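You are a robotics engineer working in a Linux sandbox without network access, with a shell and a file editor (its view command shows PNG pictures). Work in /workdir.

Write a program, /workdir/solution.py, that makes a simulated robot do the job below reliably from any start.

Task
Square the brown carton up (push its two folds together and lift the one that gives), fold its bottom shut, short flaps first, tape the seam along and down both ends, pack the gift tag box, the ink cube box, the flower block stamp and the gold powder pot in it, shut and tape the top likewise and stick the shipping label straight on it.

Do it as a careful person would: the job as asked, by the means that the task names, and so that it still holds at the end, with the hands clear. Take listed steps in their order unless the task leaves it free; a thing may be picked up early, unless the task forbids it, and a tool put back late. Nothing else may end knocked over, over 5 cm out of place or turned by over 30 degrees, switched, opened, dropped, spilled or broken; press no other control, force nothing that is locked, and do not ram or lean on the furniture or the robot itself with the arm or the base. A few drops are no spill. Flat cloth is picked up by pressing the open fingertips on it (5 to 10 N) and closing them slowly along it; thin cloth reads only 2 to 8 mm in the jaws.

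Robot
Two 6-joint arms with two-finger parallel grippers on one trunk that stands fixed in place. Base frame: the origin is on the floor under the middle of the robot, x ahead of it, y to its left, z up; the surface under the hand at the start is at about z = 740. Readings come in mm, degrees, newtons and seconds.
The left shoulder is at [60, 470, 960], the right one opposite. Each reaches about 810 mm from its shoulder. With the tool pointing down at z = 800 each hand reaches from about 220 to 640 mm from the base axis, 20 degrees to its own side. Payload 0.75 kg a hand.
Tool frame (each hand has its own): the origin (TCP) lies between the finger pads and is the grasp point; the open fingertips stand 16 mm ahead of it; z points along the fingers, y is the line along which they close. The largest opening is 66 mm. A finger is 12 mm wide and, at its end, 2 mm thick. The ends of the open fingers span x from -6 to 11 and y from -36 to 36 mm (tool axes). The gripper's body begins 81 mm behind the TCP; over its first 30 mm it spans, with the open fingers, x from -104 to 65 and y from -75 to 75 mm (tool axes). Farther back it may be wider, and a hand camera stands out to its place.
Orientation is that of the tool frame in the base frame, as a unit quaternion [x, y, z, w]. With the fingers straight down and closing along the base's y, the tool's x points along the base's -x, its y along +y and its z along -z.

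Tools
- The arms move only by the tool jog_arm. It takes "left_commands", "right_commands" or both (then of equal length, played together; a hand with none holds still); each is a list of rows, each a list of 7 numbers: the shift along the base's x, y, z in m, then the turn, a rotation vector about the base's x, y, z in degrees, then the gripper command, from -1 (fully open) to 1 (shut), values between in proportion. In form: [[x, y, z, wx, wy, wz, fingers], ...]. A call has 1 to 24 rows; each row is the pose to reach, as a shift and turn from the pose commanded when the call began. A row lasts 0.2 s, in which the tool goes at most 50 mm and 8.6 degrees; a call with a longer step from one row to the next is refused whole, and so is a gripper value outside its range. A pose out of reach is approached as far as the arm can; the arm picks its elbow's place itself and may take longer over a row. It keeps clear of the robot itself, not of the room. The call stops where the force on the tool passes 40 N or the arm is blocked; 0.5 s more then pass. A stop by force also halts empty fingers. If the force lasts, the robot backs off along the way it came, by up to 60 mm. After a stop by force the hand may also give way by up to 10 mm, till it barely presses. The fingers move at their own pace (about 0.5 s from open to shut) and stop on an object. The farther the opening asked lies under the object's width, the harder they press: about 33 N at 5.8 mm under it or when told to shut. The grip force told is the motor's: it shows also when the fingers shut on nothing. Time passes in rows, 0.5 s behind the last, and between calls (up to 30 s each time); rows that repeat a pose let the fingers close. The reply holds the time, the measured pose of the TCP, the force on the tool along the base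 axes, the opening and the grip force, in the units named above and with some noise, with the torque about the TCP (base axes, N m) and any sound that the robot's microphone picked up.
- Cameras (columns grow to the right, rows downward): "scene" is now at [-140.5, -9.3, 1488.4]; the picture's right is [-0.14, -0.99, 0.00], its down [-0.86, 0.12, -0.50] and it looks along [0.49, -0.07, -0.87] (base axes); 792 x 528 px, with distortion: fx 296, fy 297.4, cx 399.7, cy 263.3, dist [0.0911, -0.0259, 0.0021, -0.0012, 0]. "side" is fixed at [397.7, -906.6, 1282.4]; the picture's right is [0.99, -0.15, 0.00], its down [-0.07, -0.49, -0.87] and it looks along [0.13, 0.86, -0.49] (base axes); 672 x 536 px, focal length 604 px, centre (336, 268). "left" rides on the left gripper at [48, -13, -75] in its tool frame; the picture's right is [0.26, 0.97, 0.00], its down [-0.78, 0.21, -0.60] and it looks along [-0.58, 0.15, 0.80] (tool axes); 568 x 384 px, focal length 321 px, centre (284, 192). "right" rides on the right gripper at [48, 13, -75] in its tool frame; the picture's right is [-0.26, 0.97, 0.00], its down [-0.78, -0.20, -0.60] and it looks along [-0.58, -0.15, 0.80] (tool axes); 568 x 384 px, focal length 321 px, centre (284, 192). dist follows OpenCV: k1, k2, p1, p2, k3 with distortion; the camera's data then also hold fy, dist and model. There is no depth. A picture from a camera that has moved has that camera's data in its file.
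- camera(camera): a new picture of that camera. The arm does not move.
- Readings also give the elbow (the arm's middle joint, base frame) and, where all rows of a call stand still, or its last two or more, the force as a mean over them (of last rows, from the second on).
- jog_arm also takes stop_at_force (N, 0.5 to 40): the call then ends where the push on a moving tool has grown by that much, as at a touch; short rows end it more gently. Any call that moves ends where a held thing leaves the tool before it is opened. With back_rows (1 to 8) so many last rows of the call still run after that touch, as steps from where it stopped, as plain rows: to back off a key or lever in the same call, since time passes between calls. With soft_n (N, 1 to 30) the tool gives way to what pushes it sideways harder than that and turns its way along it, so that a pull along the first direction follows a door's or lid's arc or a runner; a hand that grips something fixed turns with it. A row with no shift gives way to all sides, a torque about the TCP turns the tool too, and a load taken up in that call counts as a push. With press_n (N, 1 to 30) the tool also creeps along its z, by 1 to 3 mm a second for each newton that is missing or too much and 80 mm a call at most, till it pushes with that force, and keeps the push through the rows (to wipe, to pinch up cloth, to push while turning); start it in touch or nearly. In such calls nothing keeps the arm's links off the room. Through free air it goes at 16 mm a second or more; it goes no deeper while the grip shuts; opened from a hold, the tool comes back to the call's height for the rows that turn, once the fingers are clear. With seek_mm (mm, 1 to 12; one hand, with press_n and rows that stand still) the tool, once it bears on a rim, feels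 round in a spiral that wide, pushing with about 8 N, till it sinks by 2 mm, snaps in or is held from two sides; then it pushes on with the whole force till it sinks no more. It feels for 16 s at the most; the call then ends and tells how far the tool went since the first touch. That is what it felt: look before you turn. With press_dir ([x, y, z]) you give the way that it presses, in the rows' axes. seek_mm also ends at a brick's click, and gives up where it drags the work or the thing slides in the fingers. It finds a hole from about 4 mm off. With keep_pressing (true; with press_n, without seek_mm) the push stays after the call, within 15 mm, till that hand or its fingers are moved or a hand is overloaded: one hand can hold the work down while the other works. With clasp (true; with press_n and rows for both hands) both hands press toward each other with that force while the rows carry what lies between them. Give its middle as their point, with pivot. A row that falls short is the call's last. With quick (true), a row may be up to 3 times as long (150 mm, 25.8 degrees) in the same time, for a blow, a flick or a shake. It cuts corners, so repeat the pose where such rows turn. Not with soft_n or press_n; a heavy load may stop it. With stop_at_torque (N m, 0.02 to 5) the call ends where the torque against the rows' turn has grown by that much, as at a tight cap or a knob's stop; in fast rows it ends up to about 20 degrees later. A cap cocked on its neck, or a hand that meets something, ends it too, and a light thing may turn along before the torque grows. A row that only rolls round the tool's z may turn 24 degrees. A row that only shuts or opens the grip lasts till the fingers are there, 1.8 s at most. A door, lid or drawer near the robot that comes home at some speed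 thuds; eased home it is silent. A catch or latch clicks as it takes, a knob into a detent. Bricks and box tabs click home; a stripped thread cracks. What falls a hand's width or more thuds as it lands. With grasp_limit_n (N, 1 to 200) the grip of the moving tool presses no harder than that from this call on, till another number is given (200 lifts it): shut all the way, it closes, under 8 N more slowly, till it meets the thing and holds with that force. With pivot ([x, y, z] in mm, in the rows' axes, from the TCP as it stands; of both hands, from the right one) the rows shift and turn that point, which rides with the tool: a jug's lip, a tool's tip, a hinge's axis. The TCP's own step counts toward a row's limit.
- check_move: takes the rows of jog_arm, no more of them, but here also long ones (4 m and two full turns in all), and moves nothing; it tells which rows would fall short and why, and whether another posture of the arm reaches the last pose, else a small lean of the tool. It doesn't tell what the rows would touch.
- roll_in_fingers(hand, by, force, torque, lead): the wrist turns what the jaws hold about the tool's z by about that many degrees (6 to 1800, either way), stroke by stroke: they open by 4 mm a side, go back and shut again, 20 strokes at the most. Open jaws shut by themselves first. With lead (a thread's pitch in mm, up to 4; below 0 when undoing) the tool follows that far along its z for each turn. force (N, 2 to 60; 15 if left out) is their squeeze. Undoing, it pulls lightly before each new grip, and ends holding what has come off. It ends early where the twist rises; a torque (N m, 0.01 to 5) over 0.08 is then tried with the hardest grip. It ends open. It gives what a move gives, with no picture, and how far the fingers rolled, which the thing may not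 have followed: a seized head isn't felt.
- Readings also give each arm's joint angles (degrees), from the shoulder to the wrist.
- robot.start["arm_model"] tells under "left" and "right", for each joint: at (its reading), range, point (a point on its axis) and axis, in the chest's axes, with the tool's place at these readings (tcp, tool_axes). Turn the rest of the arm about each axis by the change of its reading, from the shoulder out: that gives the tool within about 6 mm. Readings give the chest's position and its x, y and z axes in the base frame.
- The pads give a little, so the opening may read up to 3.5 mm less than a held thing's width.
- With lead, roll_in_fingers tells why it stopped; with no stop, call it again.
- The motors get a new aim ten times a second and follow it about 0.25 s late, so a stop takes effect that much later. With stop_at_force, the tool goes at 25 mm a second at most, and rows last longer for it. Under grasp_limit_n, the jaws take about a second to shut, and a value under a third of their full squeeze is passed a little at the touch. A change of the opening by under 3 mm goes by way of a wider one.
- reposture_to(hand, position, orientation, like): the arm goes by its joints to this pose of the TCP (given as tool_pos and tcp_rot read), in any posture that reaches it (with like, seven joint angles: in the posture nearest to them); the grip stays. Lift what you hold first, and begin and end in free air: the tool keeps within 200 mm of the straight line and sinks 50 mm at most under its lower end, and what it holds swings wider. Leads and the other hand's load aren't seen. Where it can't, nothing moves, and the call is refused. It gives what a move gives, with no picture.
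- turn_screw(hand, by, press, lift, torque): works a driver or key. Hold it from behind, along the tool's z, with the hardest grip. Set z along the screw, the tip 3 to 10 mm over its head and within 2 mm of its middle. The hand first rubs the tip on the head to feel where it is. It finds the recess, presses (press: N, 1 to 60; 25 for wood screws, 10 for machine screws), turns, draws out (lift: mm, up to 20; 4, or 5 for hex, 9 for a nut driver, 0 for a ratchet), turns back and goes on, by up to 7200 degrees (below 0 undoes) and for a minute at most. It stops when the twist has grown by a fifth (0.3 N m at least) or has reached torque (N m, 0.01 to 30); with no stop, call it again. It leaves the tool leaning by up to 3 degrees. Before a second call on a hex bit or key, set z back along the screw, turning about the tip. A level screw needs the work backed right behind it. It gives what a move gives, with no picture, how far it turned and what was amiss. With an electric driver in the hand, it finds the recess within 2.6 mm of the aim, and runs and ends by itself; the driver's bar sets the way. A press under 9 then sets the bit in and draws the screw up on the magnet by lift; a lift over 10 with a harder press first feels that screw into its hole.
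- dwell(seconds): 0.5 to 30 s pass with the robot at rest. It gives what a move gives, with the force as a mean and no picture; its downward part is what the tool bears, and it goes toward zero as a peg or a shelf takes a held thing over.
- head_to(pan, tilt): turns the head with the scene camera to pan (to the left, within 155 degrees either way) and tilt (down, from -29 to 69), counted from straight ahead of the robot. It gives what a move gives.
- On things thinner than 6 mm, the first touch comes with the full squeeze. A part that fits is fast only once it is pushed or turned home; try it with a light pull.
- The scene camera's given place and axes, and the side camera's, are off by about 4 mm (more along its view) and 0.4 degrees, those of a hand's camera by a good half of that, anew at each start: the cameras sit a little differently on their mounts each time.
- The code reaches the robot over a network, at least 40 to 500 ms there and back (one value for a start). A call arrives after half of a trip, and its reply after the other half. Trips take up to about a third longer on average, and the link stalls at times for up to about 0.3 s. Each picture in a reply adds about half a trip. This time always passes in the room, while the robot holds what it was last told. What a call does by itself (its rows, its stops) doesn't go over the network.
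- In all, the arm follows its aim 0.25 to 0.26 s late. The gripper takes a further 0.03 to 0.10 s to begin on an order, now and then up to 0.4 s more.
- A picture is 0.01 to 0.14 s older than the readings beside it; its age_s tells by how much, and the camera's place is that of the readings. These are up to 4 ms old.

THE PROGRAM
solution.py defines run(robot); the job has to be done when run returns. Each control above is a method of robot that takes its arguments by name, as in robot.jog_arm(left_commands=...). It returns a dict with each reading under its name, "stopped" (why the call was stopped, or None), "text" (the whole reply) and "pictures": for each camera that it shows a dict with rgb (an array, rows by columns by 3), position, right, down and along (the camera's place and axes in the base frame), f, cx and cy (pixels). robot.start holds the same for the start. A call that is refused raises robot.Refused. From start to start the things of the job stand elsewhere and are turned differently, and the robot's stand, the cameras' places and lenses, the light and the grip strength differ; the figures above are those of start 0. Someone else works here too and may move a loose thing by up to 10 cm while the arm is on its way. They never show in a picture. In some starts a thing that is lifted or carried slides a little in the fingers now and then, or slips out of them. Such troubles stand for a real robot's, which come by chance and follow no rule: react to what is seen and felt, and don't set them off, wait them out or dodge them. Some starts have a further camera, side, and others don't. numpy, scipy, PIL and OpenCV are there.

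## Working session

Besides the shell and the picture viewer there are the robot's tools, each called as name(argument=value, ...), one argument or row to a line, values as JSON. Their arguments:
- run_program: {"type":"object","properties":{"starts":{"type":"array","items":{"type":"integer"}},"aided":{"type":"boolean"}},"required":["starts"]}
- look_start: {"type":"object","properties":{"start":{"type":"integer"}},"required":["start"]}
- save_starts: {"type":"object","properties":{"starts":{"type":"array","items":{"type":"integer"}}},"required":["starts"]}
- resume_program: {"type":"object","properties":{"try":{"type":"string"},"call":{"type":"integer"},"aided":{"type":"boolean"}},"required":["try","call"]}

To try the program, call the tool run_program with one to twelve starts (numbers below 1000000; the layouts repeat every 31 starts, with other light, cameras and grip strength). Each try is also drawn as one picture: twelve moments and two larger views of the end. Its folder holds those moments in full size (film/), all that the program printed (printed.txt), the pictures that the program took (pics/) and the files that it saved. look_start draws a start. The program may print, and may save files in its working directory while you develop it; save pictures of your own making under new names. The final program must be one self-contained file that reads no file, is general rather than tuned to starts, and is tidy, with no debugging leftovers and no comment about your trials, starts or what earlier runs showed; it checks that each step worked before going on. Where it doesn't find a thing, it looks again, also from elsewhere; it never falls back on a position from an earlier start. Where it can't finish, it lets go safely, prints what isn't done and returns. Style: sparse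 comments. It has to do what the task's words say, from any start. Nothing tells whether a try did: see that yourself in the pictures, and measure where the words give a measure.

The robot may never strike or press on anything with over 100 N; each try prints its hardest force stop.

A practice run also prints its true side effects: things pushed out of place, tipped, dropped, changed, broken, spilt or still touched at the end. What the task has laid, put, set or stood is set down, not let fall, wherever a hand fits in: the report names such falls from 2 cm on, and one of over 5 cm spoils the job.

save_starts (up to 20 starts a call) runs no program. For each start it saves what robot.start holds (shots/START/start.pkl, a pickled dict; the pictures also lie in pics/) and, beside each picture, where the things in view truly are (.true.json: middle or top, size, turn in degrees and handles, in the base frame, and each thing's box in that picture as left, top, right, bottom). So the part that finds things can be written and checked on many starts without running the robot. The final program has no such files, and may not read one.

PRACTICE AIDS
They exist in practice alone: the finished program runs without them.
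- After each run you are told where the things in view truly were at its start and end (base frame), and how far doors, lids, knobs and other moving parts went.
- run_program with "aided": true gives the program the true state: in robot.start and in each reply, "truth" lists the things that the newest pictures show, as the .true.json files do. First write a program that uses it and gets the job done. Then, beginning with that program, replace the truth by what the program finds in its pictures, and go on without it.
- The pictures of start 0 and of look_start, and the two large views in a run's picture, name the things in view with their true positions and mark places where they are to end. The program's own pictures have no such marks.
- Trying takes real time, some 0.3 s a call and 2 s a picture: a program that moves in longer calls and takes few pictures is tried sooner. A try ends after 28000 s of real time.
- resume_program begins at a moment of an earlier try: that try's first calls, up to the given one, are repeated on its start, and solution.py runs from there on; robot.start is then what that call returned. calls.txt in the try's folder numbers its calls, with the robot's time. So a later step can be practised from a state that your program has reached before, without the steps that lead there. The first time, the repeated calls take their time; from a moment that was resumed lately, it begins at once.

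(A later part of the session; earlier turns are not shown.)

```bash
cd /workdir; cat src/e_carton.py src/f_things.py
```

```text
# ---------------------------------------------------------------- the carton's shape

LENGTH, WIDTH, CARD, FLAP = 105.0, 75.0, 3.5, 75.0
SHORT, LONG = ((1, 0), (-1, 0)), ((0, 1), (0, -1))


def hinge_of(n):
    """Half the box's size along the wall's normal n, the hinge's height and half the flap's width."""
    return (LENGTH, 42.0, WIDTH - 3) if n[0] else (WIDTH, 46.0, LENGTH - 3)


class Carton:
    """The squared carton. Its frame has x along the seam and z towards the end being worked on."""

    locked, taped, site, expected = False, False, None, ()

    def __init__(self, pose, shear=0):
        self.pose, self.shear = pose, shear
        self.flaps = {(n, end): 0.0 for n in SHORT + LONG for end in (1, -1)}

    def leanings(self):
        """The carton may lean a little more or less until folded flaps hold it square."""
        out = [copy.copy(self) for _ in range(1 if self.locked else 3)]
        for box, more in zip(out, (0, -4, 4)):
            box.shear += more
        return out

    @staticmethod
    def hinge(n, angle, end=1):
        """A flap's frame on its hinge: x runs out along the flap, z out of its outer face."""
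        half, height, _ = hinge_of(n)
        out, up = vec(*n, 0), EZ * end
        along, normal = up * cos(angle) - out * sin(angle), out * cos(angle) + up * sin(angle)
        return Pose(out * half + up * height, np.column_stack([along, np.cross(normal, along), normal]))

    def flap(self, n, angle):
        return self.pose @ self.hinge(n, angle)

    def plates(self):
        walls = {n: block(self.hinge(n, 0), (-2 * hinge_of(n)[1], -hinge_of(n)[2] - 5, 0),
                          (0, hinge_of(n)[2] + 5, CARD)) for n in SHORT + LONG}
        flaps = {(n, end): block(self.hinge(n, angle, end), (0, -hinge_of(n)[2], 0), (FLAP, hinge_of(n)[2], CARD))
                 for (n, end), angle in self.flaps.items()}
        return {**walls, **flaps}

    def blocks(self):
        return [(self.pose @ pose, half) for pose, half in self.plates().values()]

    def shut(self, end=1):
        return min(self.flaps[n, end] for n in LONG) > 80

    def set_shut(self):
        self.flaps.update({(n, 1): 90.0 for n in SHORT + LONG})

    def fit(self, views, reach, swing, loose):
        """Fits the pose and, within loose degrees, the flaps at the worked end. Returns the fitted copy."""
        plates = self.plates()
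        x, y, z = LENGTH + CARD - 1, WIDTH + CARD - 1, CARD / 2
        corners = np.concatenate([wire((a, b, -44), (a, b, 44)) for a in (-x, x) for b in (-y, y)])
        skew = np.eye(3) + np.outer(EY, EX) * sin(self.shear)
        parts, angles = [Part([corners @ skew], blocks=plates.values())], {}
        for (n, end), angle in self.flaps.items():
            half = hinge_of(n)[2]
            sides = np.concatenate([wire((0, s * half, z), (FLAP, s * half, z)) for s in (1, -1)])
            rim, fold = (wire((r, half, z), (r, -half, z)) for r in (FLAP, 0))
            off = np.arange(-(loose // 3), loose // 3 + 1) * 3.0 if end > 0 else np.zeros(1)
            off = off[(off <= 0) | (angle + off <= 93)]
            angles[n, end] = angle + off
            shown = [(not (self.shut(end) and n[0]), not (self.shut(end) and a > 80), min(1, abs(a) / 40))
                     for a in angle + off]
            parts.append(Part([self.hinge(n, a, end)(np.r_[sides, rim, fold]) @ skew for a in angle + off],
                              np.repeat(shown, (len(sides), len(rim), len(fold)), axis=1),
                              3 * (off / (loose + 1)) ** 2, [b for key, b in plates.items() if key != (n, end)]))
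        edges = [Edges(v, self.pose.p, 190 + reach, "brown") for v in views]
        pose, shapes, quality, count = match(edges, self.pose, parts, reach, swing)
        fitted = copy.copy(self)
        fitted.pose = pose
        fitted.flaps = {key: angles[key][k] for key, k in zip(self.flaps, shapes[1:])}
        return fitted, quality, count


# ---------------------------------------------------------------- the other things

def inside(X, Y, x, y):
    return (np.abs(X) <= x) & (np.abs(Y) <= y)


def band(X, Y, x, y, low, high):
    """The strip from low to high mm outside a rectangle."""
    return inside(X, Y, x + high, y + high) & ~inside(X, Y, x + low, y + low)


def ring(X, Y, low, high):
    return (np.hypot(X, Y) >= low) & (np.hypot(X, Y) <= high)


class Thing:
    """A loose thing. Its frame is level at height z; its pattern lies top above that."""

    name, z, top, yaws, swing, near_colour = "", TABLE, 0.0, range(0, 180, 10), 12, None
    pose, lost = None, False

    def blocks(self):
        return [(self.pose @ pose, half) for pose, half in self.solids()]

    def refine(self, views, pose, reach, swing, plane=WORLD.R):
        """The fitted pose, and the share of the outline that the pictures bear out."""
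        wires = self.wires()
        edges = [Edges(v, pose.p, np.abs(wires).max() + 25 + reach, self.near_colour) for v in views]
        pose, _, quality, count = match(edges, pose, [Part([wires], blocks=self.solids())], reach, swing, plane)
        return pose, quality * min(1, count / (0.4 * len(wires)))

    def guesses(self, view, near, reach):
        score, pose = search(view, self.z + self.top, self.pattern, self.yaws, near, reach)
        return [(pose - EZ * self.top, 8, self.swing)] if score > 0.05 else []

    def find(self, views, near, reach):
        """Looks for the thing within reach of a place and takes its pose, if it is there."""
        guesses = [guess for view in views for guess in self.guesses(view, near, reach)]
        if self.pose is not None:
            guesses.insert(0, (self.pose, 12, min(self.swing, 10)))
        fits = [self.refine(views, *guess) for guess in guesses]
        pose, quality = max(fits, key=lambda fit: fit[1], default=(None, 0))
        if quality > 0.45:
            self.pose = pose
        return quality > 0.45


class Good(Thing):
    """Something to pack; it stands on the order board."""

    z, packed = TABLE + 8, False

    def __init__(self, name, size, colour):
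        self.name, self.size, self.colour, self.top = name, vec(*size), colour, size[2]
        self.round = size[0] == size[1]
        if self.round or colour == "dark":
            self.yaws, self.swing = [0], 0 if self.round else 90

    def solids(self):
        x, y, z = self.size / 2
        return [block(WORLD, (-x, -y, 0), (x, y, 2 * z))]

    def pattern(self, X, Y):
        x, y, _ = self.size / 2
        if self.round:
            return [("white", ring(X, Y, 0, x - 4)), ("not white or teal or purple", ring(X, Y, x + 4, x + 14))] * 2
        if self.colour == "dark":
            return [("not light", ring(X, Y, 4, 12))] * 2 + [("brown or white", inside(X, Y, x, y))] + [
                ("light", ring(X - 19 * cos(a), Y - 19 * sin(a), 0, 3.5)) for a in range(0, 360, 45)]
        return [("white", inside(X, Y, x - 9, y - 8)), (self.colour, band(X, Y, x, y, -5, 1)),
                ("not white", band(X, Y, x, y, 2, 11)), ("white or " + self.colour, inside(X, Y, x, y))]

    def wires(self):
        x, y, z = self.size / 2
        if self.round:
            return circle(0, 0, 2 * z, x)
        return np.concatenate([rectangle(x, y, 2 * z, 5), rectangle(x, y, 0, 14)]
                              + [wire((a, b, 0), (a, b, 2 * z)) for a in (-x, x) for b in (-y, y)])


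class Gun(Thing):
    """The tape gun, lying on its side: x runs from the handle's middle towards the roller."""

    name, z, top, yaws, home = "tape gun", TABLE + 29, 24.0, range(0, 360, 10), None
    ROLL, ROLLER = vec(130.5, 25, 0), vec(231, -32, 0)
    BALLS = np.array([(x, 0, 0, 19) for x in range(-50, 70, 22)]
                     + [(128 + 27 * cos(a), 25 + 27 * sin(a), 0, 30) for a in range(0, 360, 45)]
                     + [(185, 0, 0, 26), (205, -24, -12, 15), (205, -24, 12, 15)]
                     + [(230, -37, z, 12) for z in (-14, 0, 14)], float)

    def solids(self):
        roll = [block(Pose(self.ROLL, rz(a)), (-53, -22, -29), (53, 22, 24)) for a in range(0, 180, 45)]
        return roll + [block(WORLD, (-60, -11, -29), (72, 11, 15)), block(WORLD, (170, -50, -29), (245, 10, 24))]

    def pattern(self, X, Y):
        x, y, _ = self.ROLL
        return [("teal", ring(X - x, Y - y, 0, 28)), ("brown", ring(X - x, Y - y, 41, 52)),
                ("teal", inside(X - 5, Y, 58, 10))]

    def wires(self):
        x, y, _ = self.ROLL
        return np.concatenate([circle(x, y, 25, 55), circle(x, y, 25, 38), rectangle(65, 11, 15, 7) + EX * 5.5])

    def wires_in_hand(self):
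        (x, y, _), (a, b, _) = self.ROLL, self.ROLLER
        tape = [wire((x + 50, y + 23, z), (a - 12, b - 6, z), (a, b - 13, z), step=6) for z in (25, -25)]
        return np.concatenate([circle(x, y, z, radius) for z, radius in ((25, 55), (25, 38), (-25, 55))] + tape
                              + [wire((a + 6.5, b - 11, -25), (a + 6.5, b - 11, 25), step=6)]
                              + [wire((-60, s, z), (50, s, z)) for s in (-9, 9) for z in (14, -14)])


class Label(Thing):
    """The shipping label on its feeder: x runs from its free end into the feeder."""

    name, z, near_colour, yaws = "shipping label", TABLE + 75, "white", range(0, 360, 10)
    HALF = (57, 38)

    def solids(self):
        return [block(WORLD, (-33, -60, -75), (85, 60, 0))]

    def pattern(self, X, Y):
        rim = band(X, Y, *self.HALF, 5, 17)
        return [("white", inside(X, Y, *self.HALF)), ("white", band(X, Y, *self.HALF, -7, 0)), ("not white", rim),
                ("not brown", rim & (X > -30)), ("dark", rim & (X > -30))]

    def wires(self):
        return rectangle(*self.HALF, 0, 5)


class Flat(Thing):
    """The carton before it is squared, in the frame of its front wall, which lies underneath."""

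    name = "carton"
    MIDDLE, HALF = Pose((75, 0, 0), np.eye(3)), (180, 121)

    def __init__(self, mat):
        self.mat, self.angle = mat, 2.0

    def solids(self):
        return [block(WORLD, (-105, -121, 0), (105 + 150 * cos(self.angle), 121, 4 + 150 * sin(self.angle)))]

    @staticmethod
    def outline(angle):
        """The upper two walls with their flaps, when the short walls have risen by angle."""
        fold = vec(-105, 0, 5) + vec(cos(angle), 0, sin(angle)) * 150
        slope = vec(cos(angle), 0, sin(angle))
        run = [(-slope * 150, 0), (-slope * 150, 117), (-slope * 3, 117), (-slope * 3, 44), (EX * 3, 44), (EX * 3, 121),
               (EX * 210, 121), (EX * 210, 0)]
        return np.concatenate([wire(*[fold + p + EY * s * y for p, y in run], step=9.1) for s in (1, -1)])

    def find(self, views, near=None, reach=None):
        """It is what covers the mat; the slots between the upper flaps tell its ends apart."""
        starts = [] if self.pose is None else [self.pose]
        xs = np.arange(-400, 401, 4.0)
        X, Y = np.meshgrid(xs, xs, indexing="ij")
        points = grid(self.mat + EZ * 5, xs, xs)
        cover = np.nan_to_num(views[0].sample(views[0].brown - 2 * views[0].green, points)) * inside(X, Y, *(MAT - 4))
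        best = (0.35, [])
        for yaw in range(0, 180, 3):
            kernel = inside(X * cos(yaw) + Y * sin(yaw), Y * cos(yaw) - X * sin(yaw), *self.HALF)[45:-45, 45:-45]
            score = cv2.filter2D(cover, -1, kernel / kernel.sum(), borderType=cv2.BORDER_CONSTANT)
            i, j = np.unravel_index(score.argmax(), score.shape)
            if score[i, j] > best[0]:
                best = (score[i, j], [Pose(points[i, j] - EZ * 5, self.mat.R @ rz(yaw + k)) @ self.MIDDLE.inv()
                                      for k in (0, 180)])
        angles = np.arange(1.0, 60, 1.5) if self.angle > 5 else np.array([self.angle])
        lower = np.concatenate([wire((-105, s * 121, 2), (102, s * 121, 2)) for s in (1, -1)])
        parts = [Part([self.outline(a) for a in angles])]
        if self.angle > 5:
            parts.append(Part([lower], blocks=self.solids()))
        fits = []
        for start in starts + best[1]:
            edges = [Edges(view, start(self.MIDDLE.p), 270, "brown") for view in views]
            pose, shapes, quality, count = match(edges, start, parts, *((30, 8) if self.angle > 5 else (10, 4)))
            fits.append(((quality - 0.3) * count, quality, pose, angles[shapes[0]]))
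        _, quality, pose, angle = max(fits, key=lambda fit: fit[0], default=(0, 0, None, 0))
        self.fits = [round(f[0]) for f in fits]
        if quality > 0.42:
            self.pose, self.angle = pose, angle
        return quality > 0.42


def the_goods():
    return [Good("ink cube box", (104, 38, 26), "purple"), Good("gift tag box", (84, 52, 30), "teal"),
            Good("flower block stamp", (62, 42, 27), "dark"), Good("gold powder pot", (48, 48, 41), "white")]


# ---------------------------------------------------------------- finding things

def furniture(rig, view):
    """Blocks for the robot's own stand, the instruction sheet and the trays."""
    room = [block(WORLD, (-300, -700, 600), (175, 700, 835))]
    room += [block(Pose(SHOULDER[h], rz(a)), (-85, -35, -130), (85, 35, 40)) for h in HANDS for a in range(0, 180, 45)]
    beyond = grid(rig.mat, np.arange(190, 450, 4.0), np.arange(-500, 500, 4.0))
    for pixels in blobs(view.sample(view.colour("white"), beyond) > 0.5, 1200)[:1]:
        P = rig.mat.local(beyond[tuple(pixels.T)])
        foot = P[P[:, 0] < P[:, 0].min() + 70]
        x, (low, high) = foot[:, 0].min() - 5, np.percentile(foot[:, 1], (0, 100))
        room += [block(rig.mat, (x + back, low, 0), (x + 220, high, z)) for back, z in ((0, 60), (30, 140), (70, 300))]
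    around = grid(rig.mat + EZ * 45, np.arange(-200, 500, 4.0), np.arange(-720, 720, 4.0))
    cloth = cv2.morphologyEx((view.sample(view.colour("teal or purple"), around) > 0.5).astype(np.uint8),
                             cv2.MORPH_OPEN, disc(9))
    for pixels in blobs(cloth, 700):
        P = rig.mat.local(around[tuple(pixels.T)])
        room.append(block(rig.mat, (*P.min(0)[:2] - 25, 0), (*P.max(0)[:2] + 20, 70)))
    return room


def outlooks(rig, hand, spot):
    """Pictures of a place: by the scene camera, by a hand's camera from above, and with the head turned."""
    yield [rig.look("scene")]
    for pitch, yaw in ((85, 0), (65, 30), (65, -30)):
        pose = survey_pose(hand, spot, SIDE[hand] * heading(spot - SHOULDER[hand]) + yaw, pitch, 0, 360)
        if rig[hand].cargo is None and ease(rig, hand, [pose], without=(), touching=()) > 0.5:
            travel(rig, hand, pose, grip=OPEN)
            yield [rig.look(hand)]
    park(rig, hand)
    rig.call("head_to", pan=float(heading(spot - vec(-140, 0, 0))), tilt=50)
    view = rig.look("scene")
    rig.call("head_to", pan=2, tilt=50)
    yield [view]


def seek(rig, hand, thing, near, reach):
    found = any(thing.find(views, near, reach) for views in outlooks(rig, hand, near))
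    require(found, f"the {thing.name} was not found")


def survey(rig):
    """Calibrates on the mat and finds everything on the table."""
    calibrate(rig)
    view = rig.look("scene")
    rig.things = {"table": [block(rig.mat, (-MAT[0] - 35, -1200, -140), (900, 1200, 0))], "room": furniture(rig, view)}
    goods = the_goods()
    for thing in [Flat(rig.mat), Gun(), Label()] + goods:
        hand = "left" if thing in goods or thing.name == "carton" else "right"
        near = rig.mat.p if thing.name == "carton" else rig.mat(20, -SIDE[hand] * 370, 0)
        if not thing.find([view], near, 360):
            seek(rig, hand, thing, near, 360)
        rig.things[thing.name] = thing
    rig.things["board"] = [block(Pose(good.pose.p, goods[0].pose.R), (-72, -42, -8), (72, 42, 0)) for good in goods]


def close_in(rig, hand, thing, plan, grip, margin=20.0):
    """Brings a hand before a thing and looks whether that is still there.

    plan gives the hand's poses in the thing's frame, the waiting pose first. Returns them in the room's."""
    for _ in range(4):
        before, poses = thing.pose, plan()
        travel(rig, hand, *[before @ pose for pose in poses], grip=grip, margin=margin)
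        rig.settle(hand, within=1.5)
        if not thing.find([rig.look(hand), rig.look("scene")], before.p, 130):
            park(rig, hand)
            seek(rig, hand, thing, before.p, 200)
        elif isinstance(thing, Good) and abs(wrap(thing.pose.yaw - before.yaw)) > 90:
            thing.pose = thing.pose @ Pose(NOTHING, rz(180))
        far, angle = before.apart(thing.pose)
        if far < 12 and angle < 10 and rig[hand].target.apart(before @ poses[0])[0] < 5:
            return [thing.pose @ pose for pose in poses]
    raise Failed(f"the {thing.name} did not stay where it was")


def put_down(rig, hand, place, grip):
    """Sets what a hand holds down at a place."""
    arm = rig[hand]
    rest = place @ arm.hold
    travel(rig, hand, rest + EZ * 80, rest)
    rig.go(hand, rest + EZ * 15)
    rig.settle(hand)
    rig.go(hand, rest - EZ * 2, speed=4)
    require(arm.width > 10, f"the {arm.held.name} slipped out")
    thing = arm.release()
    thing.pose, rig.things[thing.name] = place, thing
    rig.go(hand, rest)
    rig.jaws(hand, grip)
    rig.go(hand, rest + EZ * 70)


def track(rig, loose=0, reach=25):
    """Fits the carton, or the likeliest of other shapes that it may have taken, to new pictures."""
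    box = rig.things["carton"]
    views = [rig.look("scene")]
    fits = [shape.fit(views, reach, reach / 2, loose) for shape in box.leanings()]
    if max(fit[1] for fit in fits) < (0.42 if box.shut() else 0.47) or box.expected:
        views += [rig.look(hand) for hand in HANDS]
        fits += [shape.fit(views, wide, wide / 2.5, loose) for shape in (box, *box.expected) for wide in (reach, 60, 120)]
    fitted, quality, count = max(fits, key=lambda fit: (fit[1] - 0.3) * fit[2])
    require(quality > 0.36 and count > 60, "the carton is not as it should be")
    box.pose, box.flaps, box.shear, box.taped = fitted.pose, fitted.flaps, fitted.shear, fitted.taped
    box.expected = ()
    return box
```

```bash
cd /workdir; cat src/g_square.py src/h_close.py
```

```text
# ---------------------------------------------------------------- squaring the carton

LYING = Pose((0, 0, WIDTH + CARD), rx(90))
ON_FLAPS, ON_END = TABLE + 46 + FLAP, TABLE + 47
BOX_HALF = (LENGTH + CARD, WIDTH + CARD)
LEFT, RIGHT, FRONT, BACK = (-1, 0), (1, 0), (0, -1), (0, 1)
GAPING, EASED, OVERBENT = 8, 13, 138


def pin(deep, y, z):
    """The left hand's tips on the lowest flap, in the flat carton's frame."""
    return tip_at((55, y, z), aim(66, 42, 90)) if deep else tip_at((28, y, z), aim(75, 50, 90))


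def on_fold(deep, angle, off=0.0):
    """The right hand against the fold that rises; one open finger gets under it while it lies flat."""
    if not deep:
        return tip_at((105 + 147 * cos(angle) + off, -85, 3 + 150 * sin(angle)),
                      aim(180, np.interp(angle, (10, 45), (75, 62)), 90), -1)
    yaw, pitch = np.interp(angle, (45, OVERBENT), (180, 152)), np.interp(angle, (20, 90, OVERBENT), (66, 45, 33))
    fold = vec(108 + off, -25, 0) + ry(-angle) @ EX * 150
    return tip_at(fold - ry(-max(angle, pitch)) @ EX * np.interp(angle, (45, OVERBENT), (13, 62)), aim(yaw, pitch, 90))


def pinning(F, deep):
    return [F @ pin(deep, y, z) for y, z in ((-138, 50), (-138, 8), (-102 if deep else -112, 5))]


def lifting(F, angle):
    deep = angle > GAPING
    angles = np.linspace(angle, OVERBENT, 8) if deep else np.linspace(0, 45, 8)
    start = F @ on_fold(deep, angles[0], 14)
    return [start + EZ * 50, start] + [F @ on_fold(deep, a) for a in angles]


def raising(lying, upright, side, swerve=0):
    """The left hand's poses for gripping the upper long flap and standing the carton on its top flaps.

    The carton swerves on its way so that the wrist stays bent."""
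    grip = Pose((-5, WIDTH + CARD / 2, 108), frame((1, 0, -1), (0, side, 0)))
    poses = [(lying @ grip).ahead(-60)]
    for t, z in ((0, 0), (0, 25), (0.25, 55), (0.5, 62), (0.75, 48), (1, 22), (1, 1)):
        pose = lying.towards(upright, t) + EZ * z
        poses.append((pose @ grip).turned(rz(swerve * sin(180 * t)), pose(grip.p)))
    return poses


def squaring_ease(rig, F):
    feet = footprints(rig)
    leaning = feet + np.outer(np.minimum(2 * (feet[:, 2] - TABLE), 106), F.R[:, 0])
    yield (floor_gap(leaning, F, (105, 121)) + 45) / 50
    yield (rig.mat.local(F(28, -140, 0))[0] + MAT[0] + 30) / 15
    for deep in (True, False):
        yield ease(rig, "left", pinning(F, deep), clear=8)
        yield ease(rig, "right", lifting(F, EASED * deep), clear=12, width=0 if deep else 66)
    yield max(ease(rig, "left", raising(F @ LYING, F @ LYING, side)[:3]) for side in (1, -1))


def slide(rig, flat):
    """Both hands press on the flat carton and slide it to where it can be squared."""
    feet = footprints(rig)

    def rate(F):
        yield (floor_gap(feet, F @ Flat.MIDDLE, Flat.HALF) + 5) / 20
        yield from squaring_ease(rig, F)

    goal = choose(spots(485, rig.mat.p[1] + 100, TABLE, (-90, -98, -82, -106, -74), 96, 12), rate, "to square the carton")
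    start, end = flat.pose @ Flat.MIDDLE, goal @ Flat.MIDDLE
    count = int(max(np.divide(start.apart(end), (30, 10)))) + 1
    shifts = [vec(x, y, 0) for x in range(-60, 61, 10) for y in range(-60, 61, 10)]
    path = [start]
    for t in np.arange(1, count) / count:
        direct = start.towards(end, t)
        path.append(direct + max(shifts, key=lambda d: min(floor_gap(feet, direct + d, Flat.HALF), 12) - 0.15 * np.hypot(*d[:2])))
    path = (path + [end])[:7]
    across = start.towards(path[-1], 0.5).R.T @ EY
    levels = [start + EZ * 55] + path + [path[-1] + EZ * 55]
    ways = {}
    for h in HANDS:
        options = [[tip_at(pose(-SIDE[h] * across * radius + EZ * 9), aim(SIDE[h] * yaw, pitch)) for pose in levels]
                   for radius in (135, 105, 75) for yaw in (50, 75, 25) for pitch in (70, 62, 80, 54)]
        ways[h] = choose(options, lambda poses: [ease(rig, h, poses)], "to slide the carton")
        travel(rig, h, *ways[h], grip=SHUT)
    if still_there(rig, flat):
        rig.move({h: ways[h][1] + EZ * 12 for h in HANDS})
        rig.move(*[{h: (ways[h][i], None, -EZ * 6) for h in HANDS} for i in range(1, len(levels) - 1)], speed=9)
        rig.move({h: ways[h][-2] + EZ * 4 for h in HANDS}, {h: ways[h][-1] for h in HANDS}, speed=15)
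        flat.pose = path[-1] @ Flat.MIDDLE.inv()
    park(rig, *HANDS)


def still_there(rig, flat):
    before = flat.pose
    return flat.find([rig.look(name) for name in ("scene", *HANDS)]) and before.apart(flat.pose)[0] < 15


def ease_creases(rig, flat, wedge):
    """Pins the lowest flap's rim, pushes the folds together and lifts the one that gives, half way.

    The carton then gapes enough for the tips to get inside."""
    F = flat.pose
    rig.move({"left": F @ pin(False, -140, 8), "right": F @ on_fold(False, 0, 14)}, speed=15)
    rig.go("left", F @ pin(False, -140, -1), push=-EZ * 5, speed=3)
    floor = rig["left"].tip[2] - TABLE
    rig.go("left", F @ pin(False, -135, floor + wedge), speed=3)
    rig.settle(*HANDS, within=0.8)
    rig.go("left", F @ pin(False, -112, floor + wedge), speed=6)
    rig.go("left", F @ pin(False, -112, floor + 2.5), push=-EZ * 12, speed=4)
    rig.go("right", F @ on_fold(False, 0), push=-F.R[:, 0] * 6, speed=4)
    rig.go("right", *[F @ on_fold(False, a) for a in (10, 20, 30, 45)], push=-F.R[:, 0] * 6, speed=8)
    away = [F @ on_fold(False, *p) for p in ((25, -2), (EASED, 4), (EASED, 20))]
    rig.go("right", *away, away[-1] + EZ * 50, speed=12)
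    rig.go("left", F @ pin(False, -125, 10), F @ pin(False, -145, 50))
    flat.angle = EASED


def lift_fold(rig, flat):
    """Pins the lowest flap and holds the fold so far past upright that the carton springs back square."""
    F, start = flat.pose, max(EASED, flat.angle - 3)
    rig.move({"left": F @ pin(True, -135, 12), "right": F @ on_fold(True, start, 14)}, speed=15)
    rig.settle(*HANDS, within=1.5)
    rig.go("left", F @ pin(True, -102, 11), speed=10)
    rig.go("left", F @ pin(True, -102, 5), push=-EZ * 12, speed=4)
    rig.go("right", F @ on_fold(True, start), push=-F.R[:, 0] * 6, speed=4)
    rig.move(*[{"right": (F @ on_fold(True, a), None, F.R @ vec(-5 - a / 60, 0, 7 * min(cos(a), 0)))}
               for a in np.linspace(start, OVERBENT, 10)[1:]], speed=10)
    rig.call("dwell", seconds=10)
    back = [F @ on_fold(True, *p) for p in ((120, 0), (100, 0), (85, 10), (70, 20))]
    rig.go("right", *back, back[-1] + EZ * 50, speed=15)
    rig.go("left", F @ pin(True, -102, 11), F @ pin(True, -140, 12), F @ pin(True, -150, 60), speed=12)
    flat.angle = 80
    park(rig, *HANDS)
    views = [rig.look("scene")]
    fits = [Carton(F @ LYING + F.R[:, 0] * WIDTH * sin(a), a).fit(views, 35, 12, 0) for a in range(-4, 33, 4)]
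    box, quality, _ = max(fits, key=lambda fit: fit[1])
    if quality < 0.42:
        flat.angle = 45
    elif box.shear > 14:
        flat.pose, flat.angle = box.pose @ LYING.inv() - box.pose.R[:, 0] * WIDTH * sin(box.shear), 90 - box.shear
    else:
        rig.things["carton"] = box


def square_carton(rig):
    flat, enough = rig.things["carton"], 0.45
    for wedge in (6, 6, 7.5, 4.5) * 3:
        deep = flat.angle > GAPING
        if flat.angle < 22 and min(squaring_ease(rig, flat.pose)) < enough:
            slide(rig, flat)
            enough *= 0.6
        else:
            travel(rig, "left", *pinning(flat.pose, deep), grip=SHUT)
            travel(rig, "right", *lifting(flat.pose, flat.angle), grip=SHUT if deep else OPEN)
            if flat.angle > 55 or still_there(rig, flat):
                lift_fold(rig, flat) if deep else ease_creases(rig, flat, wedge)
        if rig.things["carton"] is not flat:
            return
        if flat.angle < 55:
            seek(rig, "left", flat, rig.mat.p, 0)
    raise Failed("the carton did not open")


def stand_up(rig):
    """Stands the carton up with its bottom on top."""
    box, feet, arm = rig.things["carton"], footprints(rig), rig["left"]
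    if box.pose.R[2, 2] > 0.9:
        return

    def rate(option):
        U, *style = option
        yield (floor_gap(feet, U, BOX_HALF) - 10) / 30
        yield ease(rig, "left", raising(box.pose, U, *style))
        yield from closing_ease(rig, U, 0)

    options = [(U, side, swerve) for U in spots(440, 60, ON_FLAPS, (-90, -80, -100), 100) for side in (1, -1) for swerve in (-20, -35, 20)]
    U, *style = choose(options, rate, "to stand the carton up")
    travel(rig, "left", *raising(box.pose, U, *style), grip=OPEN)
    poses = raising(track(rig).pose, U, *style)
    rig.go("left", *poses[:2], speed=15)
    rig.jaws("left", SHUT)
    arm.load, box.expected = (0.1, EZ * 80), [Carton(U)]
    rig.go("left", *poses[2:-1], speed=20)
    rig.go("left", poses[-1], speed=6)
    arm.load, box.pose, box.expected = None, U, ()
    rig.jaws("left", OPEN)
    rig.go("left", arm.target.ahead(-60))
    track(rig, 12, 35)


# ---------------------------------------------------------------- folding the flaps

SHORT_WAY = ((-75, 75), (-52, 62), (-30, 54), (0, 56), (25, 58), (50, 55), (80, 48), (102, 44))
OVERFOLDED = (122, 43)


def on_short(hand, angle, r):
    """A hand's tips on the outside of the short flap at its own end, in the carton's frame."""
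    return tip_at(Carton.hinge((SIDE[hand], 0), angle)(r, 0, 8), aim(8 if hand == "left" else 175, max(30, angle - 72)))


def over_shorts(x, z):
    """The open left hand upright between the long flaps, with a finger for each short one."""
    return tip_at((x, 0, z), aim(90))


def edge_grip(n, angle):
    """A pinch on a long flap's side edge: the back one's by the right hand, the front one's by the left."""
    hinge, inward = Carton.hinge(n, angle), -n[1] * EX
    z = inward * cos(20) - hinge.R[:, 0] * sin(20)
    return Pose(hinge(52, 0, CARD / 2) - inward * 90, frame(z, np.cross(hinge.R[:, 0], inward)))


def over_seam(z, y=0.0):
    """The open left hand with a finger for each long flap."""
    return tip_at((-45, y, z), aim(0, 45))


def folding(n, start, end):
    return [edge_grip(n, a) for a in np.linspace(start, end, int(abs(end - start) / 16) + 2)]


def closing_ease(rig, U, start):
    over_handle = rig.things["tape gun"].pose(rectangle(55, 77, 0)[:, 0] - EX * 15)
    yield (floor_gap(over_handle, U, BOX_HALF) + 5) / 15
    yield ease(rig, "left", [U @ over_shorts(-28, 132), U @ over_shorts(0, 37)])
    for hand, n in (("right", BACK), ("left", FRONT)):
        yield ease(rig, hand, [U @ pose for pose in [edge_grip(n, start).ahead(-45)] + folding(n, start, 70)])
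        yield ease(rig, hand, [U @ on_short(hand, *p) for p in SHORT_WAY + (OVERFOLDED,) if p[0] > start - 31])
    yield ease(rig, "left", [U @ over_seam(125, -20), U @ over_seam(53)])


def pinch_flap(rig, hand, n, *further):
    """Takes a long flap by its side edge; further are the hand's later poses. Returns the flap's angle."""
    box = rig.things["carton"]
    for _ in range(3):
        grip = box.pose @ edge_grip(n, box.flaps[n, 1])
        travel(rig, hand, grip.ahead(-45), grip, *further, grip=opening(40), margin=15)
        track(rig, 15)
        far, angle = grip.apart(box.pose @ edge_grip(n, box.flaps[n, 1]))
        if far < 20:
            grip = box.pose @ edge_grip(n, box.flaps[n, 1])
            rig.go(hand, grip.ahead(-35), grip, speed=12)
            rig.jaws(hand, SHUT)
            return box.flaps[n, 1]
    raise Failed("a long flap could not be pinched")


def let_go_of_flap(rig, hand):
    rig.jaws(hand, opening(16))
    rig.go(hand, rig[hand].target.ahead(-55), speed=12)


def fold_short_flaps(rig):
    """Both hands bend the short flaps in past level. Ends with the open left hand holding both down."""
    box = rig.things["carton"]
    way = [p for p in SHORT_WAY if p[0] > min(box.flaps[LEFT, 1], box.flaps[RIGHT, 1], 50) - 40]
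    for h in HANDS:
        poses = [box.pose @ on_short(h, *p) for p in way + [OVERFOLDED]]
        travel(rig, h, poses[0].ahead(-20), *poses, grip=SHUT, margin=15)
    U = track(rig, 15).pose
    rig.move(*[{h: U @ on_short(h, *p) for h in HANDS} for p in way], speed=10)
    rig.move({h: (U @ on_short(h, *OVERFOLDED), None, -EZ * 5) for h in HANDS}, speed=6, spin=4)
    rig.call("dwell", seconds=10)
    rig.move({h: U @ on_short(h, *way[-1]) for h in HANDS}, speed=8)
    box.shear, box.locked = 0, True
    rig.go("left", U @ on_short("left", 60, 50), U @ on_short("left", 60, 50).ahead(-60), speed=15)
    box.flaps[LEFT, 1], box.flaps[RIGHT, 1] = 60, 93
    travel(rig, "left", U @ over_shorts(-28, 132), U @ over_shorts(0, 37), grip=OPEN, margin=12)
    U = track(rig, 15).pose
    rig.go("left", U @ over_shorts(-28, 120))
    rig.settle("left", within=1)
    rig.go("left", *[U @ over_shorts(*p) for p in ((-28, 100), (-22, 75), (-10, 54))], speed=8)
    box.flaps[LEFT, 1] = 85
    U = track(rig).pose
    rig.go("left", U @ over_shorts(0, 50), speed=5)
    rig.settle("left", within=1.5)
    rig.go("left", U @ over_shorts(0, 37), speed=5)
    rig.go("right", U @ on_short("right", 60, 48), U @ on_short("right", 60, 48).ahead(-80), speed=15)
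    box.flaps[LEFT, 1] = box.flaps[RIGHT, 1] = 93


def fold_long_flaps(rig):
    """The back flap takes the short ones over from the left hand. Ends with that hand pressing all four shut."""
    box = rig.things["carton"]
    angle = pinch_flap(rig, "right", BACK, *[box.pose @ edge_grip(BACK, a) for a in (0, 35, 70)])
    U = box.pose
    rig.go("right", *[U @ pose for pose in folding(BACK, angle, 42)], speed=8, push=-EZ * 3)
    box.flaps[BACK, 1] = 30
    require(track(rig, 36).flaps[BACK, 1] > 24, "a short flap is in the back flap's way")
    rig.go("left", rig["left"].target + U.R @ vec(0, -8, 35), speed=12)
    start = U @ edge_grip(FRONT, box.flaps[FRONT, 1])
    later = [U @ edge_grip(FRONT, a) for a in (0, 35, 70)]
    travel(rig, "left", start.ahead(-45), start, *later, grip=opening(40), margin=15)
    rig.go("right", *[U @ pose for pose in folding(BACK, 42, 70)], speed=8, push=-EZ * 4)
    box.flaps[BACK, 1], box.flaps[LEFT, 1], box.flaps[RIGHT, 1] = 70, 90, 90

    angle = pinch_flap(rig, "left", FRONT, *later)
    V = box.pose
    rig.go("left", *[V @ pose for pose in folding(FRONT, angle, 72)], speed=8, push=-EZ * 3)
    rig.call("dwell", seconds=6)
    rig.go("left", *[V @ pose for pose in folding(FRONT, 72, 42)], speed=8)
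    let_go_of_flap(rig, "left")
    box.flaps[FRONT, 1] = 30
    travel(rig, "left", V @ over_seam(128, -24), V @ over_seam(53), grip=OPEN, margin=15)
    V = track(rig, 15).pose
    rig.go("left", V @ over_seam(118, -24))
    rig.go("left", *[V @ over_seam(*p) for p in ((98, -16), (85, -4), (70, 3))], speed=8, push=-EZ * 5)
    let_go_of_flap(rig, "right")
    press_shut(rig, V)


def press_shut(rig, U):
    rig.go("left", U @ over_seam(53), speed=8, push=-EZ * 20)
    require(U.local(rig["left"].tip)[2] < 64, "the flaps do not lie flat")
    rig.things["carton"].set_shut()
    return track(rig).pose


def fold_flaps(rig):
    flaps = rig.things["carton"].flaps
    if flaps[BACK, 1] < 32 or flaps[FRONT, 1] < 22:
        fold_short_flaps(rig)
        fold_long_flaps(rig)
```

```bash
cd /workdir; cat src/i_tape.py src/j_pack.py
```

```text
# ---------------------------------------------------------------- taping

TOP = 46 + CARD
# The roller's way: place along the seam, height over the top, the gun's slope, push along the seam and push up.
UP_THE_WALL = ((122, -52, 82, -16, 0), (122, -10, 82, -16, 0), (119, 4, 82, -13, 0), (112, 12, 82, -9, -4), (95, 13, 80, -4, -8))
ALONG = ((-5, 13, 75, -4, -8), (-90, 13, 55, -4, -8))
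DOWN_THE_WALL = ((-106, 13, 45, -2, -7), (-116, 8, 38, 0, -6), (-121, -4, 33, 6, -3), (-122, -20, 30, 10, -2), (-122, -44, 30, 10, -2))
CUT = ((-122, -44, 52, 10, -2), (-150, -44, 52, 0, 0), (-155, 60, 60, 0, 0))
WAITING = (175, 60, 82)
WHOLE_WAY = (WAITING,) + UP_THE_WALL + ALONG + DOWN_THE_WALL + CUT


def rolling(s, z, slope, *_):
    """The gun with its roller in the seam's plane, in the carton's frame."""
    R = ry(slope) @ rx(90)
    return Pose(vec(s, 0, TOP + z) - R @ Gun.ROLLER, R)


def on_back_flap(z):
    return tip_at((0, 58, z), aim(-58, 33))


def hooking(U, s, far):
    """The left hand's tips reach over the carton and pull its front wall, at s, towards its middle."""
    touch = vec(s, -WIDTH - 7, 34)
    end = touch + unit([-s, WIDTH + 7, 0]) * far
    way = (touch + (0, -22, 32), touch + (0, -22, 0), touch, end, end + (0, -20, 0), end + (0, -20, 45))
    return [U @ tip_at(p, aim(-28, 45)) for p in way]


def carry_gun(rig, hold):
    """hold is the hand's pose in the gun's frame."""
    arm, gun = rig["right"], hold.inv()
    arm.load, arm.contact = (0.4, gun(110, 10, 0)), gun(Gun.ROLLER)
    arm.cargo = np.c_[gun(Gun.BALLS[:, :3]), Gun.BALLS[:, 3]]
    arm.hold = hold


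def take_gun(rig):
    """Grips the gun's handle close to the roll; the caller lifts it."""
    gun, arm = rig.things["tape gun"], rig["right"]

    def plan():
        options = [Pose((57, 0, -1), ry(-lean) @ aim(180)) for lean in (45, 40, 35, 30)]
        arm.hold = choose(options, lambda hold: [ease(rig, "right", [gun.pose @ hold + EZ * 60, gun.pose @ hold], clear=5,
                                                      without=(gun.name,), width=44)], "to take the tape gun")
        return [arm.hold + EZ * 60, arm.hold]

    _, grip = close_in(rig, "right", gun, plan, opening(44))
    rig.go("right", grip + EZ * 38)
    rig.settle("right")
    rig.go("right", grip, speed=10)
    rig.jaws("right", SHUT, 4)
    require(14 < arm.width < 28, "the tape gun was not gripped")
    carry_gun(rig, Pose(gun.pose.local(arm.pose.p) * vec(1, 0, 1), arm.hold.R))
    arm.held, gun.home = rig.things.pop("tape gun"), gun.home or gun.pose


def check_hold(rig):
    """The gun may have turned or slid between the pads: its hold is fitted to a picture."""
    arm = rig["right"]
    require(arm.width > 10, "the tape gun slipped out")
    gun, pad = arm.pose @ arm.hold.inv(), Pose(arm.hold.p, np.eye(3))
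    part = Part([arm.held.wires_in_hand() - pad.p],
                blocks=[(pad.inv() @ pose, half) for pose, half in arm.held.solids()[:5]])
    edges = Edges(rig.look("scene"), gun(110, 0, 0), 200, None)
    pose, _, quality, _ = match([edges], gun @ pad, [part], 10, 24, gun.R @ rx(90))
    if quality > 0.5:
        slid = pose.p - arm.pose.p
        pose.p = arm.pose.p + slid * ramp(np.linalg.norm(slid), 6, 12)
        carry_gun(rig, pad @ pose.inv() @ arm.pose)


def dragging(start, end, angle):
    return [start.towards(end, t) @ edge_grip(FRONT, angle) + EZ * 5 for t in np.linspace(0, 1, 6)]


def taping_site(rig):
    """A place for the carton where the right arm is strong enough for the gun."""
    box, feet, arm = rig.things["carton"], footprints(rig), rig["right"]

    def rate(U):
        yield floor_gap(feet, U, BOX_HALF) / 20
        yield (115 - overhang(rig, U, BOX_HALF)) / 70
        yield ease(rig, "right", [U @ rolling(s, -52, 82) @ arm.hold for s in (145, 122)], arm.load, 12.4, 4)
        yield ease(rig, "right", [U @ rolling(*p) @ arm.hold for p in WHOLE_WAY], arm.load, 13.6, 4)
        yield ease(rig, "left", [U @ over_seam(125), U @ over_seam(53)])
        yield ease(rig, "left", [U @ on_back_flap(85).ahead(-20), U @ on_back_flap(51)])
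        yield ease(rig, "left", hooking(U, 0, 85), strain=13.6)
        yield ease(rig, "left", dragging(box.pose, U, 45))

    return choose(spots(425, -115, box.pose.p[2], (-35, -45, -25, -55), 100), rate, "to tape the carton")


def drag_to_site(rig):
    """The left hand drags the carton by a long flap."""
    box = rig.things["carton"]
    if box.shut():
        rig.go("left", box.pose @ over_seam(125, -12), speed=12)
        box.flaps[BACK, 1] = box.flaps[FRONT, 1] = 45
        track(rig, 21)
    if box.pose.apart(box.site)[0] > 15 or box.pose.apart(box.site)[1] > 6:
        angle = pinch_flap(rig, "left", FRONT, *dragging(box.pose, box.site, box.flaps[FRONT, 1]))
        rig.go("left", *dragging(box.pose, box.site, angle), box.site @ edge_grip(FRONT, angle), speed=12)
        box.pose = box.site
        let_go_of_flap(rig, "left")


def lay_tape(rig):
    """The left hand holds the flaps down while the gun goes up one end, along the seam and down the other."""
    box, arm = rig.things["carton"], rig["right"]
    travel(rig, "left", box.pose @ over_seam(125), box.pose @ over_seam(53), grip=OPEN, margin=15)
    U = track(rig, 15).pose
    rig.go("left", U @ over_seam(120))
    rig.settle("left", within=1)
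    rig.go("left", U @ over_seam(80), push=-EZ * 5, speed=10)
    U = press_shut(rig, U)

    def roll(*way, **options):
        rig.heard = ""
        rig.move(*[{"right": (U @ rolling(*p) @ arm.hold, None, U.R[:, 0] * p[3] + EZ * p[4])} for p in way], **options)
        return rig.heard

    for deeper in (0, 3, 6):
        check_hold(rig)
        roll((150, 20, 82, 0, 0), (145, -52, 82, 0, 0))
        rig.settle("right")
        roll((125, -52, 82, 0, 0), speed=4)
        if "rip" in roll(*[(s - deeper, z, slope, push - deeper, 0) for s, z, slope, push, _ in UP_THE_WALL[:2]], speed=4):
            break
        roll((150, -10, 82, 0, 0), (*WAITING, 0, 0))
    else:
        raise Failed("the tape did not take")
    roll(*UP_THE_WALL[2:], speed=4)
    roll(ALONG[0], speed=7)
    rig.go("left", rig["left"].target + EZ * 40, speed=10)
    travel(rig, "left", U @ on_back_flap(85).ahead(-20), U @ on_back_flap(51), grip=SHUT, margin=15)
    rig.go("left", U @ on_back_flap(70))
    rig.go("left", U @ on_back_flap(51), push=-EZ * 18, speed=6)
    roll(ALONG[1], speed=7)
    roll(*DOWN_THE_WALL, speed=4)
    if "snap" not in roll(CUT[0], speed=5, spin=3):
        roll((-122, -44, 62, 10, -2), speed=5, spin=3)
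    roll(CUT[1], speed=5)
    roll(CUT[2])
    rig.go("left", rig["left"].target + EZ * 50)
    travel(rig, "right", Pose((480, -340, 900), rz(-20)) @ rolling(0, -TOP, 60) @ arm.hold)


def tape_cover(view, box):
    """Of the lengths of seam in sight, the share that is more orange than the card beside it."""
    r, _, b = cv2.split(view.smooth + 3)
    across = np.arange(-60, 61, 4.0)
    orange = view.sample(np.where(view.brown > 0.8, np.log(r / b), np.nan).astype(np.float32),
                         grid(box.pose + EZ * TOP, np.arange(-95, 96, 10.0), across))
    gain = [np.median(strip) - np.median(card) for row in orange
            for strip, card in [[part[np.isfinite(part)] for part in (row[np.abs(across) < 10], row[np.abs(across) > 36])]]
            if len(strip) > 2 and len(card) > 4]
    return np.mean(np.array(gain) > 0.2) if len(gain) > 8 else 0


def tape_seam(rig):
    box, arm = rig.things["carton"], rig["right"]
    if arm.held is None:
        take_gun(rig)
        box.site = taping_site(rig)
        rig.go("right", arm.target + EZ * 110, speed=15)
    travel(rig, "right", *[box.site @ rolling(*p) @ arm.hold for p in WHOLE_WAY])
    drag_to_site(rig)
    lay_tape(rig)
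    box.taped = tape_cover(rig.look("scene"), track(rig)) > 0.8
    require(box.taped, "the tape does not cover the seam")


def clear_gun_place(rig, gun):
    """The left hand pulls the carton away from where the gun belongs."""
    box = rig.things["carton"]
    home = np.concatenate([(gun.home @ pose)(rectangle(*half[:2], 0, 12)[:, 0]) for pose, half in gun.solids()])
    for _ in range(6):
        U = box.pose
        if floor_gap(home, U, BOX_HALF) > 18:
            return
        goal = unit(U.R.T @ vec(440 - U.p[0], 150, 0))
        strokes = []
        for s in sorted((0, 20, 35, 50, 60), key=lambda s: -unit([-s, WIDTH + 7, 0]) @ goal):
            way = U.R @ unit([-s, WIDTH + 7, 0])
            far = next((d for d in range(0, 85, 5) if floor_gap(home, U + way * d, BOX_HALF) > 34), 85)
            strokes.append((hooking(U, s, far), U + way * far))
        poses, end = choose(strokes, lambda stroke: [1.5 * ease(rig, "left", stroke[0], strain=13.6)], "to pull the carton")
        travel(rig, "left", *poses, grip=SHUT, margin=12)
        rig.go("left", *poses[1:], speed=10)
        box.pose = end
        track(rig, reach=35)
    raise Failed("the tape gun's place could not be cleared")


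def return_gun(rig):
    arm = rig["right"]
    gun = arm.held or rig.things["tape gun"]
    if arm.held is None and (gun.pose.apart(gun.home)[0] > 25 or gun.pose.apart(gun.home)[1] > 12):
        take_gun(rig)
        rig.go("right", arm.target + EZ * 110, speed=15)
    if arm.held is not None:
        clear_gun_place(rig, gun)
        put_down(rig, "right", gun.home, opening(44))
    gun.home = None


# ---------------------------------------------------------------- carrying the carton between the hands

CORNER = vec(LENGTH + CARD, -WIDTH - CARD, 0)


def clasp(hand, tilt, gap, z, roll):
    """An open hand round one of two opposite corners, in the carton's frame."""
    inward = -SIDE[hand] * unit([1, -1, 0])
    return tip_at(SIDE[hand] * CORNER + inward * (33 - gap) + EZ * z, aim(heading(inward), tilt, roll))


def carry(rig, ends, route, rate_end, z, roll, expected=()):
    """Takes the carton by two corners to the first good one of ends.

    route(start, tilt, *end) gives the carton's poses, each with the hands' tilt."""
    box, feet = rig.things["carton"], footprints(rig)

    def poses(hand, way):
        apart = [pose @ clasp(hand, tilt, 42, z, roll) for pose, tilt in (way[0], way[-1])]
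        return apart[:1] + [pose @ clasp(hand, tilt, 0, z, roll) for pose, tilt in way] + apart[1:]

    def rate(option):
        yield (floor_gap(feet, option[0], BOX_HALF) + 5) / 35
        for h in HANDS:
            yield ease(rig, h, poses(h, route(box.pose, tilt, *option)), strain=13.4, clear=6)
        yield from rate_end(option[0])

    tilt = choose((32, 40, 48, 56), lambda tilt: (ease(rig, h, poses(h, [(box.pose, tilt)]), strain=13.4) for h in HANDS),
                  "to clasp the carton")
    option = choose(ends, rate, "to move the carton")
    for h in HANDS:
        travel(rig, h, *poses(h, route(box.pose, tilt, *option)), grip=OPEN)
    way = route(track(rig).pose, tilt, *option)
    rig.move({h: box.pose @ clasp(h, tilt, 14, z, roll) for h in HANDS}, speed=10)
    rig.settle(*HANDS)
    stops = [{h: (pose @ clasp(h, tilt, 0, z, roll), None, -SIDE[h] * 11 * pose.R @ unit(CORNER)) for h in HANDS}
             for pose, tilt in way]
    rig.move(stops[0], speed=4)
    box.expected = expected
    rig.move(*stops[1:-1], speed=12)
    rig.move(stops[-1], speed=6)
    rig.move({h: poses(h, way)[-1] for h in HANDS}, speed=8)
    box.pose, box.expected = option[0], ()


def turn_over(rig):
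    """Turns the carton about its diagonal and sets it on its taped bottom."""
    box, axle = rig.things["carton"], Pose(-EZ * 16, rz(heading(CORNER)))
    if not box.taped:
        return
    turned = Carton(Pose((425, 35, ON_END), rz(-100)))
    turned.flaps.update({(n, -1): 90.0 for n in SHORT + LONG})

    def route(start, tilt, end, sense):
        down, high = end @ Pose(NOTHING, rx(180)), Pose((430, end.p[1] - 20, 925), rz(-75))
        return ([(start, tilt), (start + EZ * 30, tilt - 5)]
                + [(high @ Pose(NOTHING, rx(sense * a)) @ axle.inv(), 15 * cos(a)) for a in range(0, 181, 15)]
                + [(down + EZ * 25, -30), (down + EZ * 2, -34)])

    ends = [(U, sense) for U in spots(425, 35, ON_END, (-100, -90, -110), 100) for sense in (1, -1)]
    carry(rig, ends, route, lambda U: closing_ease(rig, U, -50), -16, 180, [turned])
    box.flaps, box.taped = turned.flaps, False
    track(rig, 9)


# ---------------------------------------------------------------- packing

PLACES = {"gift tag box": (-57, 19, 0, 90, 8), "ink cube box": (47, -24, 0, 78, 0),
          "flower block stamp": (40, 39, 90, 72, 0), "gold powder pot": (-45, -45, -90, 78, 0)}


def spread_flaps(rig):
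    """Bends the top flaps outwards, opposite ones together, to make room for the hand."""
    box = rig.things["carton"]
    for pair, inset, slopes in (((LEFT, RIGHT), 30, ((-85, 60), (70, 60))), ((BACK, FRONT), 22, ((-75, 58), (65, 58)))):
        if max(box.flaps[n, 1] for n in pair) < -30:
            continue

        def hands(angle, r, gap):
            return {h: tip_at(box.flap(n, angle)(r, 0, -gap), aim(*slope)) for h, n, slope in zip(HANDS, pair, slopes)}

        out = [(0, 105, 30), (0, 62, inset), (-15, 62, 7), (-30, 62, 5), (-45, 60, 4), (-60, 58, 4), (-85, 54, 3), (-105, 52, 3)]
        for h in HANDS:
            travel(rig, h, *[hands(*p)[h] for p in out], grip=SHUT, margin=15)
        track(rig)
        rig.move(*[hands(*p) for p in out], speed=10)
        rig.move(*[hands(*p) for p in ((-70, 60, 4), (-40, 75, 10), (-25, 115, 10))], speed=15)
        box.flaps.update({(n, 1): -54 for n in pair})
    park(rig, "right")
    track(rig, 24)


def lowering(box, good):
    """A thing's poses on its way down to its place in the carton."""
    x, y, yaw = PLACES[good.name][:3]
    inner, end = (Pose((*box.pose(a, b, 0)[:2], TABLE + 2 * CARD), box.pose.R @ rz(yaw)) for a, b in ((0.8 * x, 0.75 * y), (x, y)))
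    return [inner + EZ * 110, inner + EZ * 68, end + EZ * 42, end + EZ * 12, end]


def holding(good, less, lean=0):
    """The hand's pose on a thing, by some degrees less steep than it likes best and leaning sideways."""
    *_, pitch, off = PLACES[good.name]
    return tip_at((off, 0, good.top - 15), rx(lean) @ aim(0, pitch - less))


def grips(good):
    """Ways to take a thing: by how much it is turned in the hand, and the hand's slopes."""
    away = heading(good.pose.p - SHOULDER["left"]) - good.pose.yaw
    turns = sorted((0, 180), key=lambda a: abs(wrap(a - away)))
    if good.round:
        turns = [away + a for a in (0, 30, -30, 60, -60, 90, -90)]
    slopes = ((0, 0), (8, 0), (0, 8), (0, -8), (8, 8), (8, -8), (16, 0), (24, 0), (8, 16), (8, -16))
    return [(a, less, lean) for less, lean in slopes for a in turns]


def grip_ease(rig, good, way, stowing=True):
    turned, less, lean = way
    grip, width = good.pose @ Pose(NOTHING, rz(turned)) @ holding(good, less, lean), good.size[1]
    yield 1.2 - abs(lean) / 25
    yield ease(rig, "left", [grip + EZ * 60, grip], strain=13.8, clear=2, without=(good.name,),
               touching=("table", "board"), width=min(66, width + 16))
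    if stowing:
        yield ease(rig, "left", [pose @ holding(good, less) for pose in lowering(rig.things["carton"], good)],
                   strain=13.6, clear=0, without=(good.name, "carton"), width=width)


def take_good(rig, good, stowing=True):
    arm, (length, width, height), chosen = rig["left"], good.size, []

    def plan():
        chosen[:] = choose(grips(good), lambda way: grip_ease(rig, good, way, stowing), f"to grip the {good.name}")
        grip = Pose(NOTHING, rz(chosen[0])) @ holding(good, *chosen[1:])
        return [grip + EZ * 60, grip]

    above, grip = close_in(rig, "left", good, plan, opening(min(66, width + 16)))
    rig.go("left", above - EZ * 25)
    rig.settle("left", within=1)
    rig.go("left", grip, speed=12)
    rig.jaws("left", SHUT)
    require(abs(arm.width - width) < 7, f"the {good.name} was not gripped")
    good.pose = good.pose @ Pose(NOTHING, rz(chosen[0]))
    arm.held, arm.hold = rig.things.pop(good.name), holding(good, chosen[1])
    arm.cargo = np.array([(*arm.hold.local((s, 0, height / 2)), width / 2)
                          for s in np.linspace(-0.5, 0.5, 4) * (length - width)])
    rig.go("left", grip + EZ * 70, speed=15)


def fetch(rig, good):
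    """Moves a thing that no single hold can both take and stow to a free place on the table."""
    take_good(rig, good, False)
    arm, half = rig["left"], good.size[:2] / 2
    feet = np.concatenate([pose(rectangle(*size[:2], 0, 12)[:, 0]) for _, pose, size in obstacles(rig, ("table",))])

    def rate(place):
        yield floor_gap(feet, place, half) / 45
        yield ease(rig, "left", [place @ arm.hold + EZ * 80, place @ arm.hold], without=())

    place = choose(spots(480, 250, TABLE, (-30, -60, 0), 240, 30), rate, f"to set the {good.name} down")
    put_down(rig, "left", place, opening(min(66, good.size[1] + 16)))
    good.z = TABLE


def stow(rig):
    """Sets what the left hand holds on the carton's floor."""
    box, arm = rig.things["carton"], rig["left"]
    good, width = arm.held, arm.held.size[1]
    travel(rig, "left", *[pose @ arm.hold for pose in lowering(box, good)], margin=15)
    way = lowering(track(rig), good)
    rig.go("left", *[pose @ arm.hold for pose in way[:-1]], speed=12)
    rig.settle("left", within=1)
    rig.go("left", way[-1] @ arm.hold, speed=5)
    require(arm.width > width - 8, f"the {good.name} slipped out")
    require(arm.pose.p[2] - arm.target.p[2] < 12, f"the {good.name} did not reach the carton's floor")
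    rig.jaws("left", opening(width + 7))
    good.pose, good.z, good.packed = way[-1], way[-1].p[2], True
    rig.things[good.name] = arm.release()
    rig.go("left", way[-1] @ arm.hold + EZ * 25, way[0] @ arm.hold + EZ * 10, speed=15)
    rig.look("left")


def next_good(rig, waiting):
    """The first that is easy to pack, else the easiest; and whether one hold does for taking and stowing it."""
    rated = []
    for good in waiting:
        rated.append((max(min(grip_ease(rig, good, way)) for way in grips(good)[:28]), good))
        if rated[-1][0] > 0.55:
            break
    rating, good = max(rated, key=lambda pair: pair[0])
    return good, rating > 0.2


def pack_goods(rig):
    if rig["left"].held is not None:
        stow(rig)
    while waiting := [rig.things[name] for name in PLACES if not rig.things[name].packed]:
        views = [rig.look("scene")]
        for good in waiting:
            good.find(views, good.pose.p, 120)
        good, directly = next_good(rig, waiting)
        if not directly:
            fetch(rig, good)
        take_good(rig, good)
        stow(rig)
    for name in PLACES:
        del rig.things[name]
```

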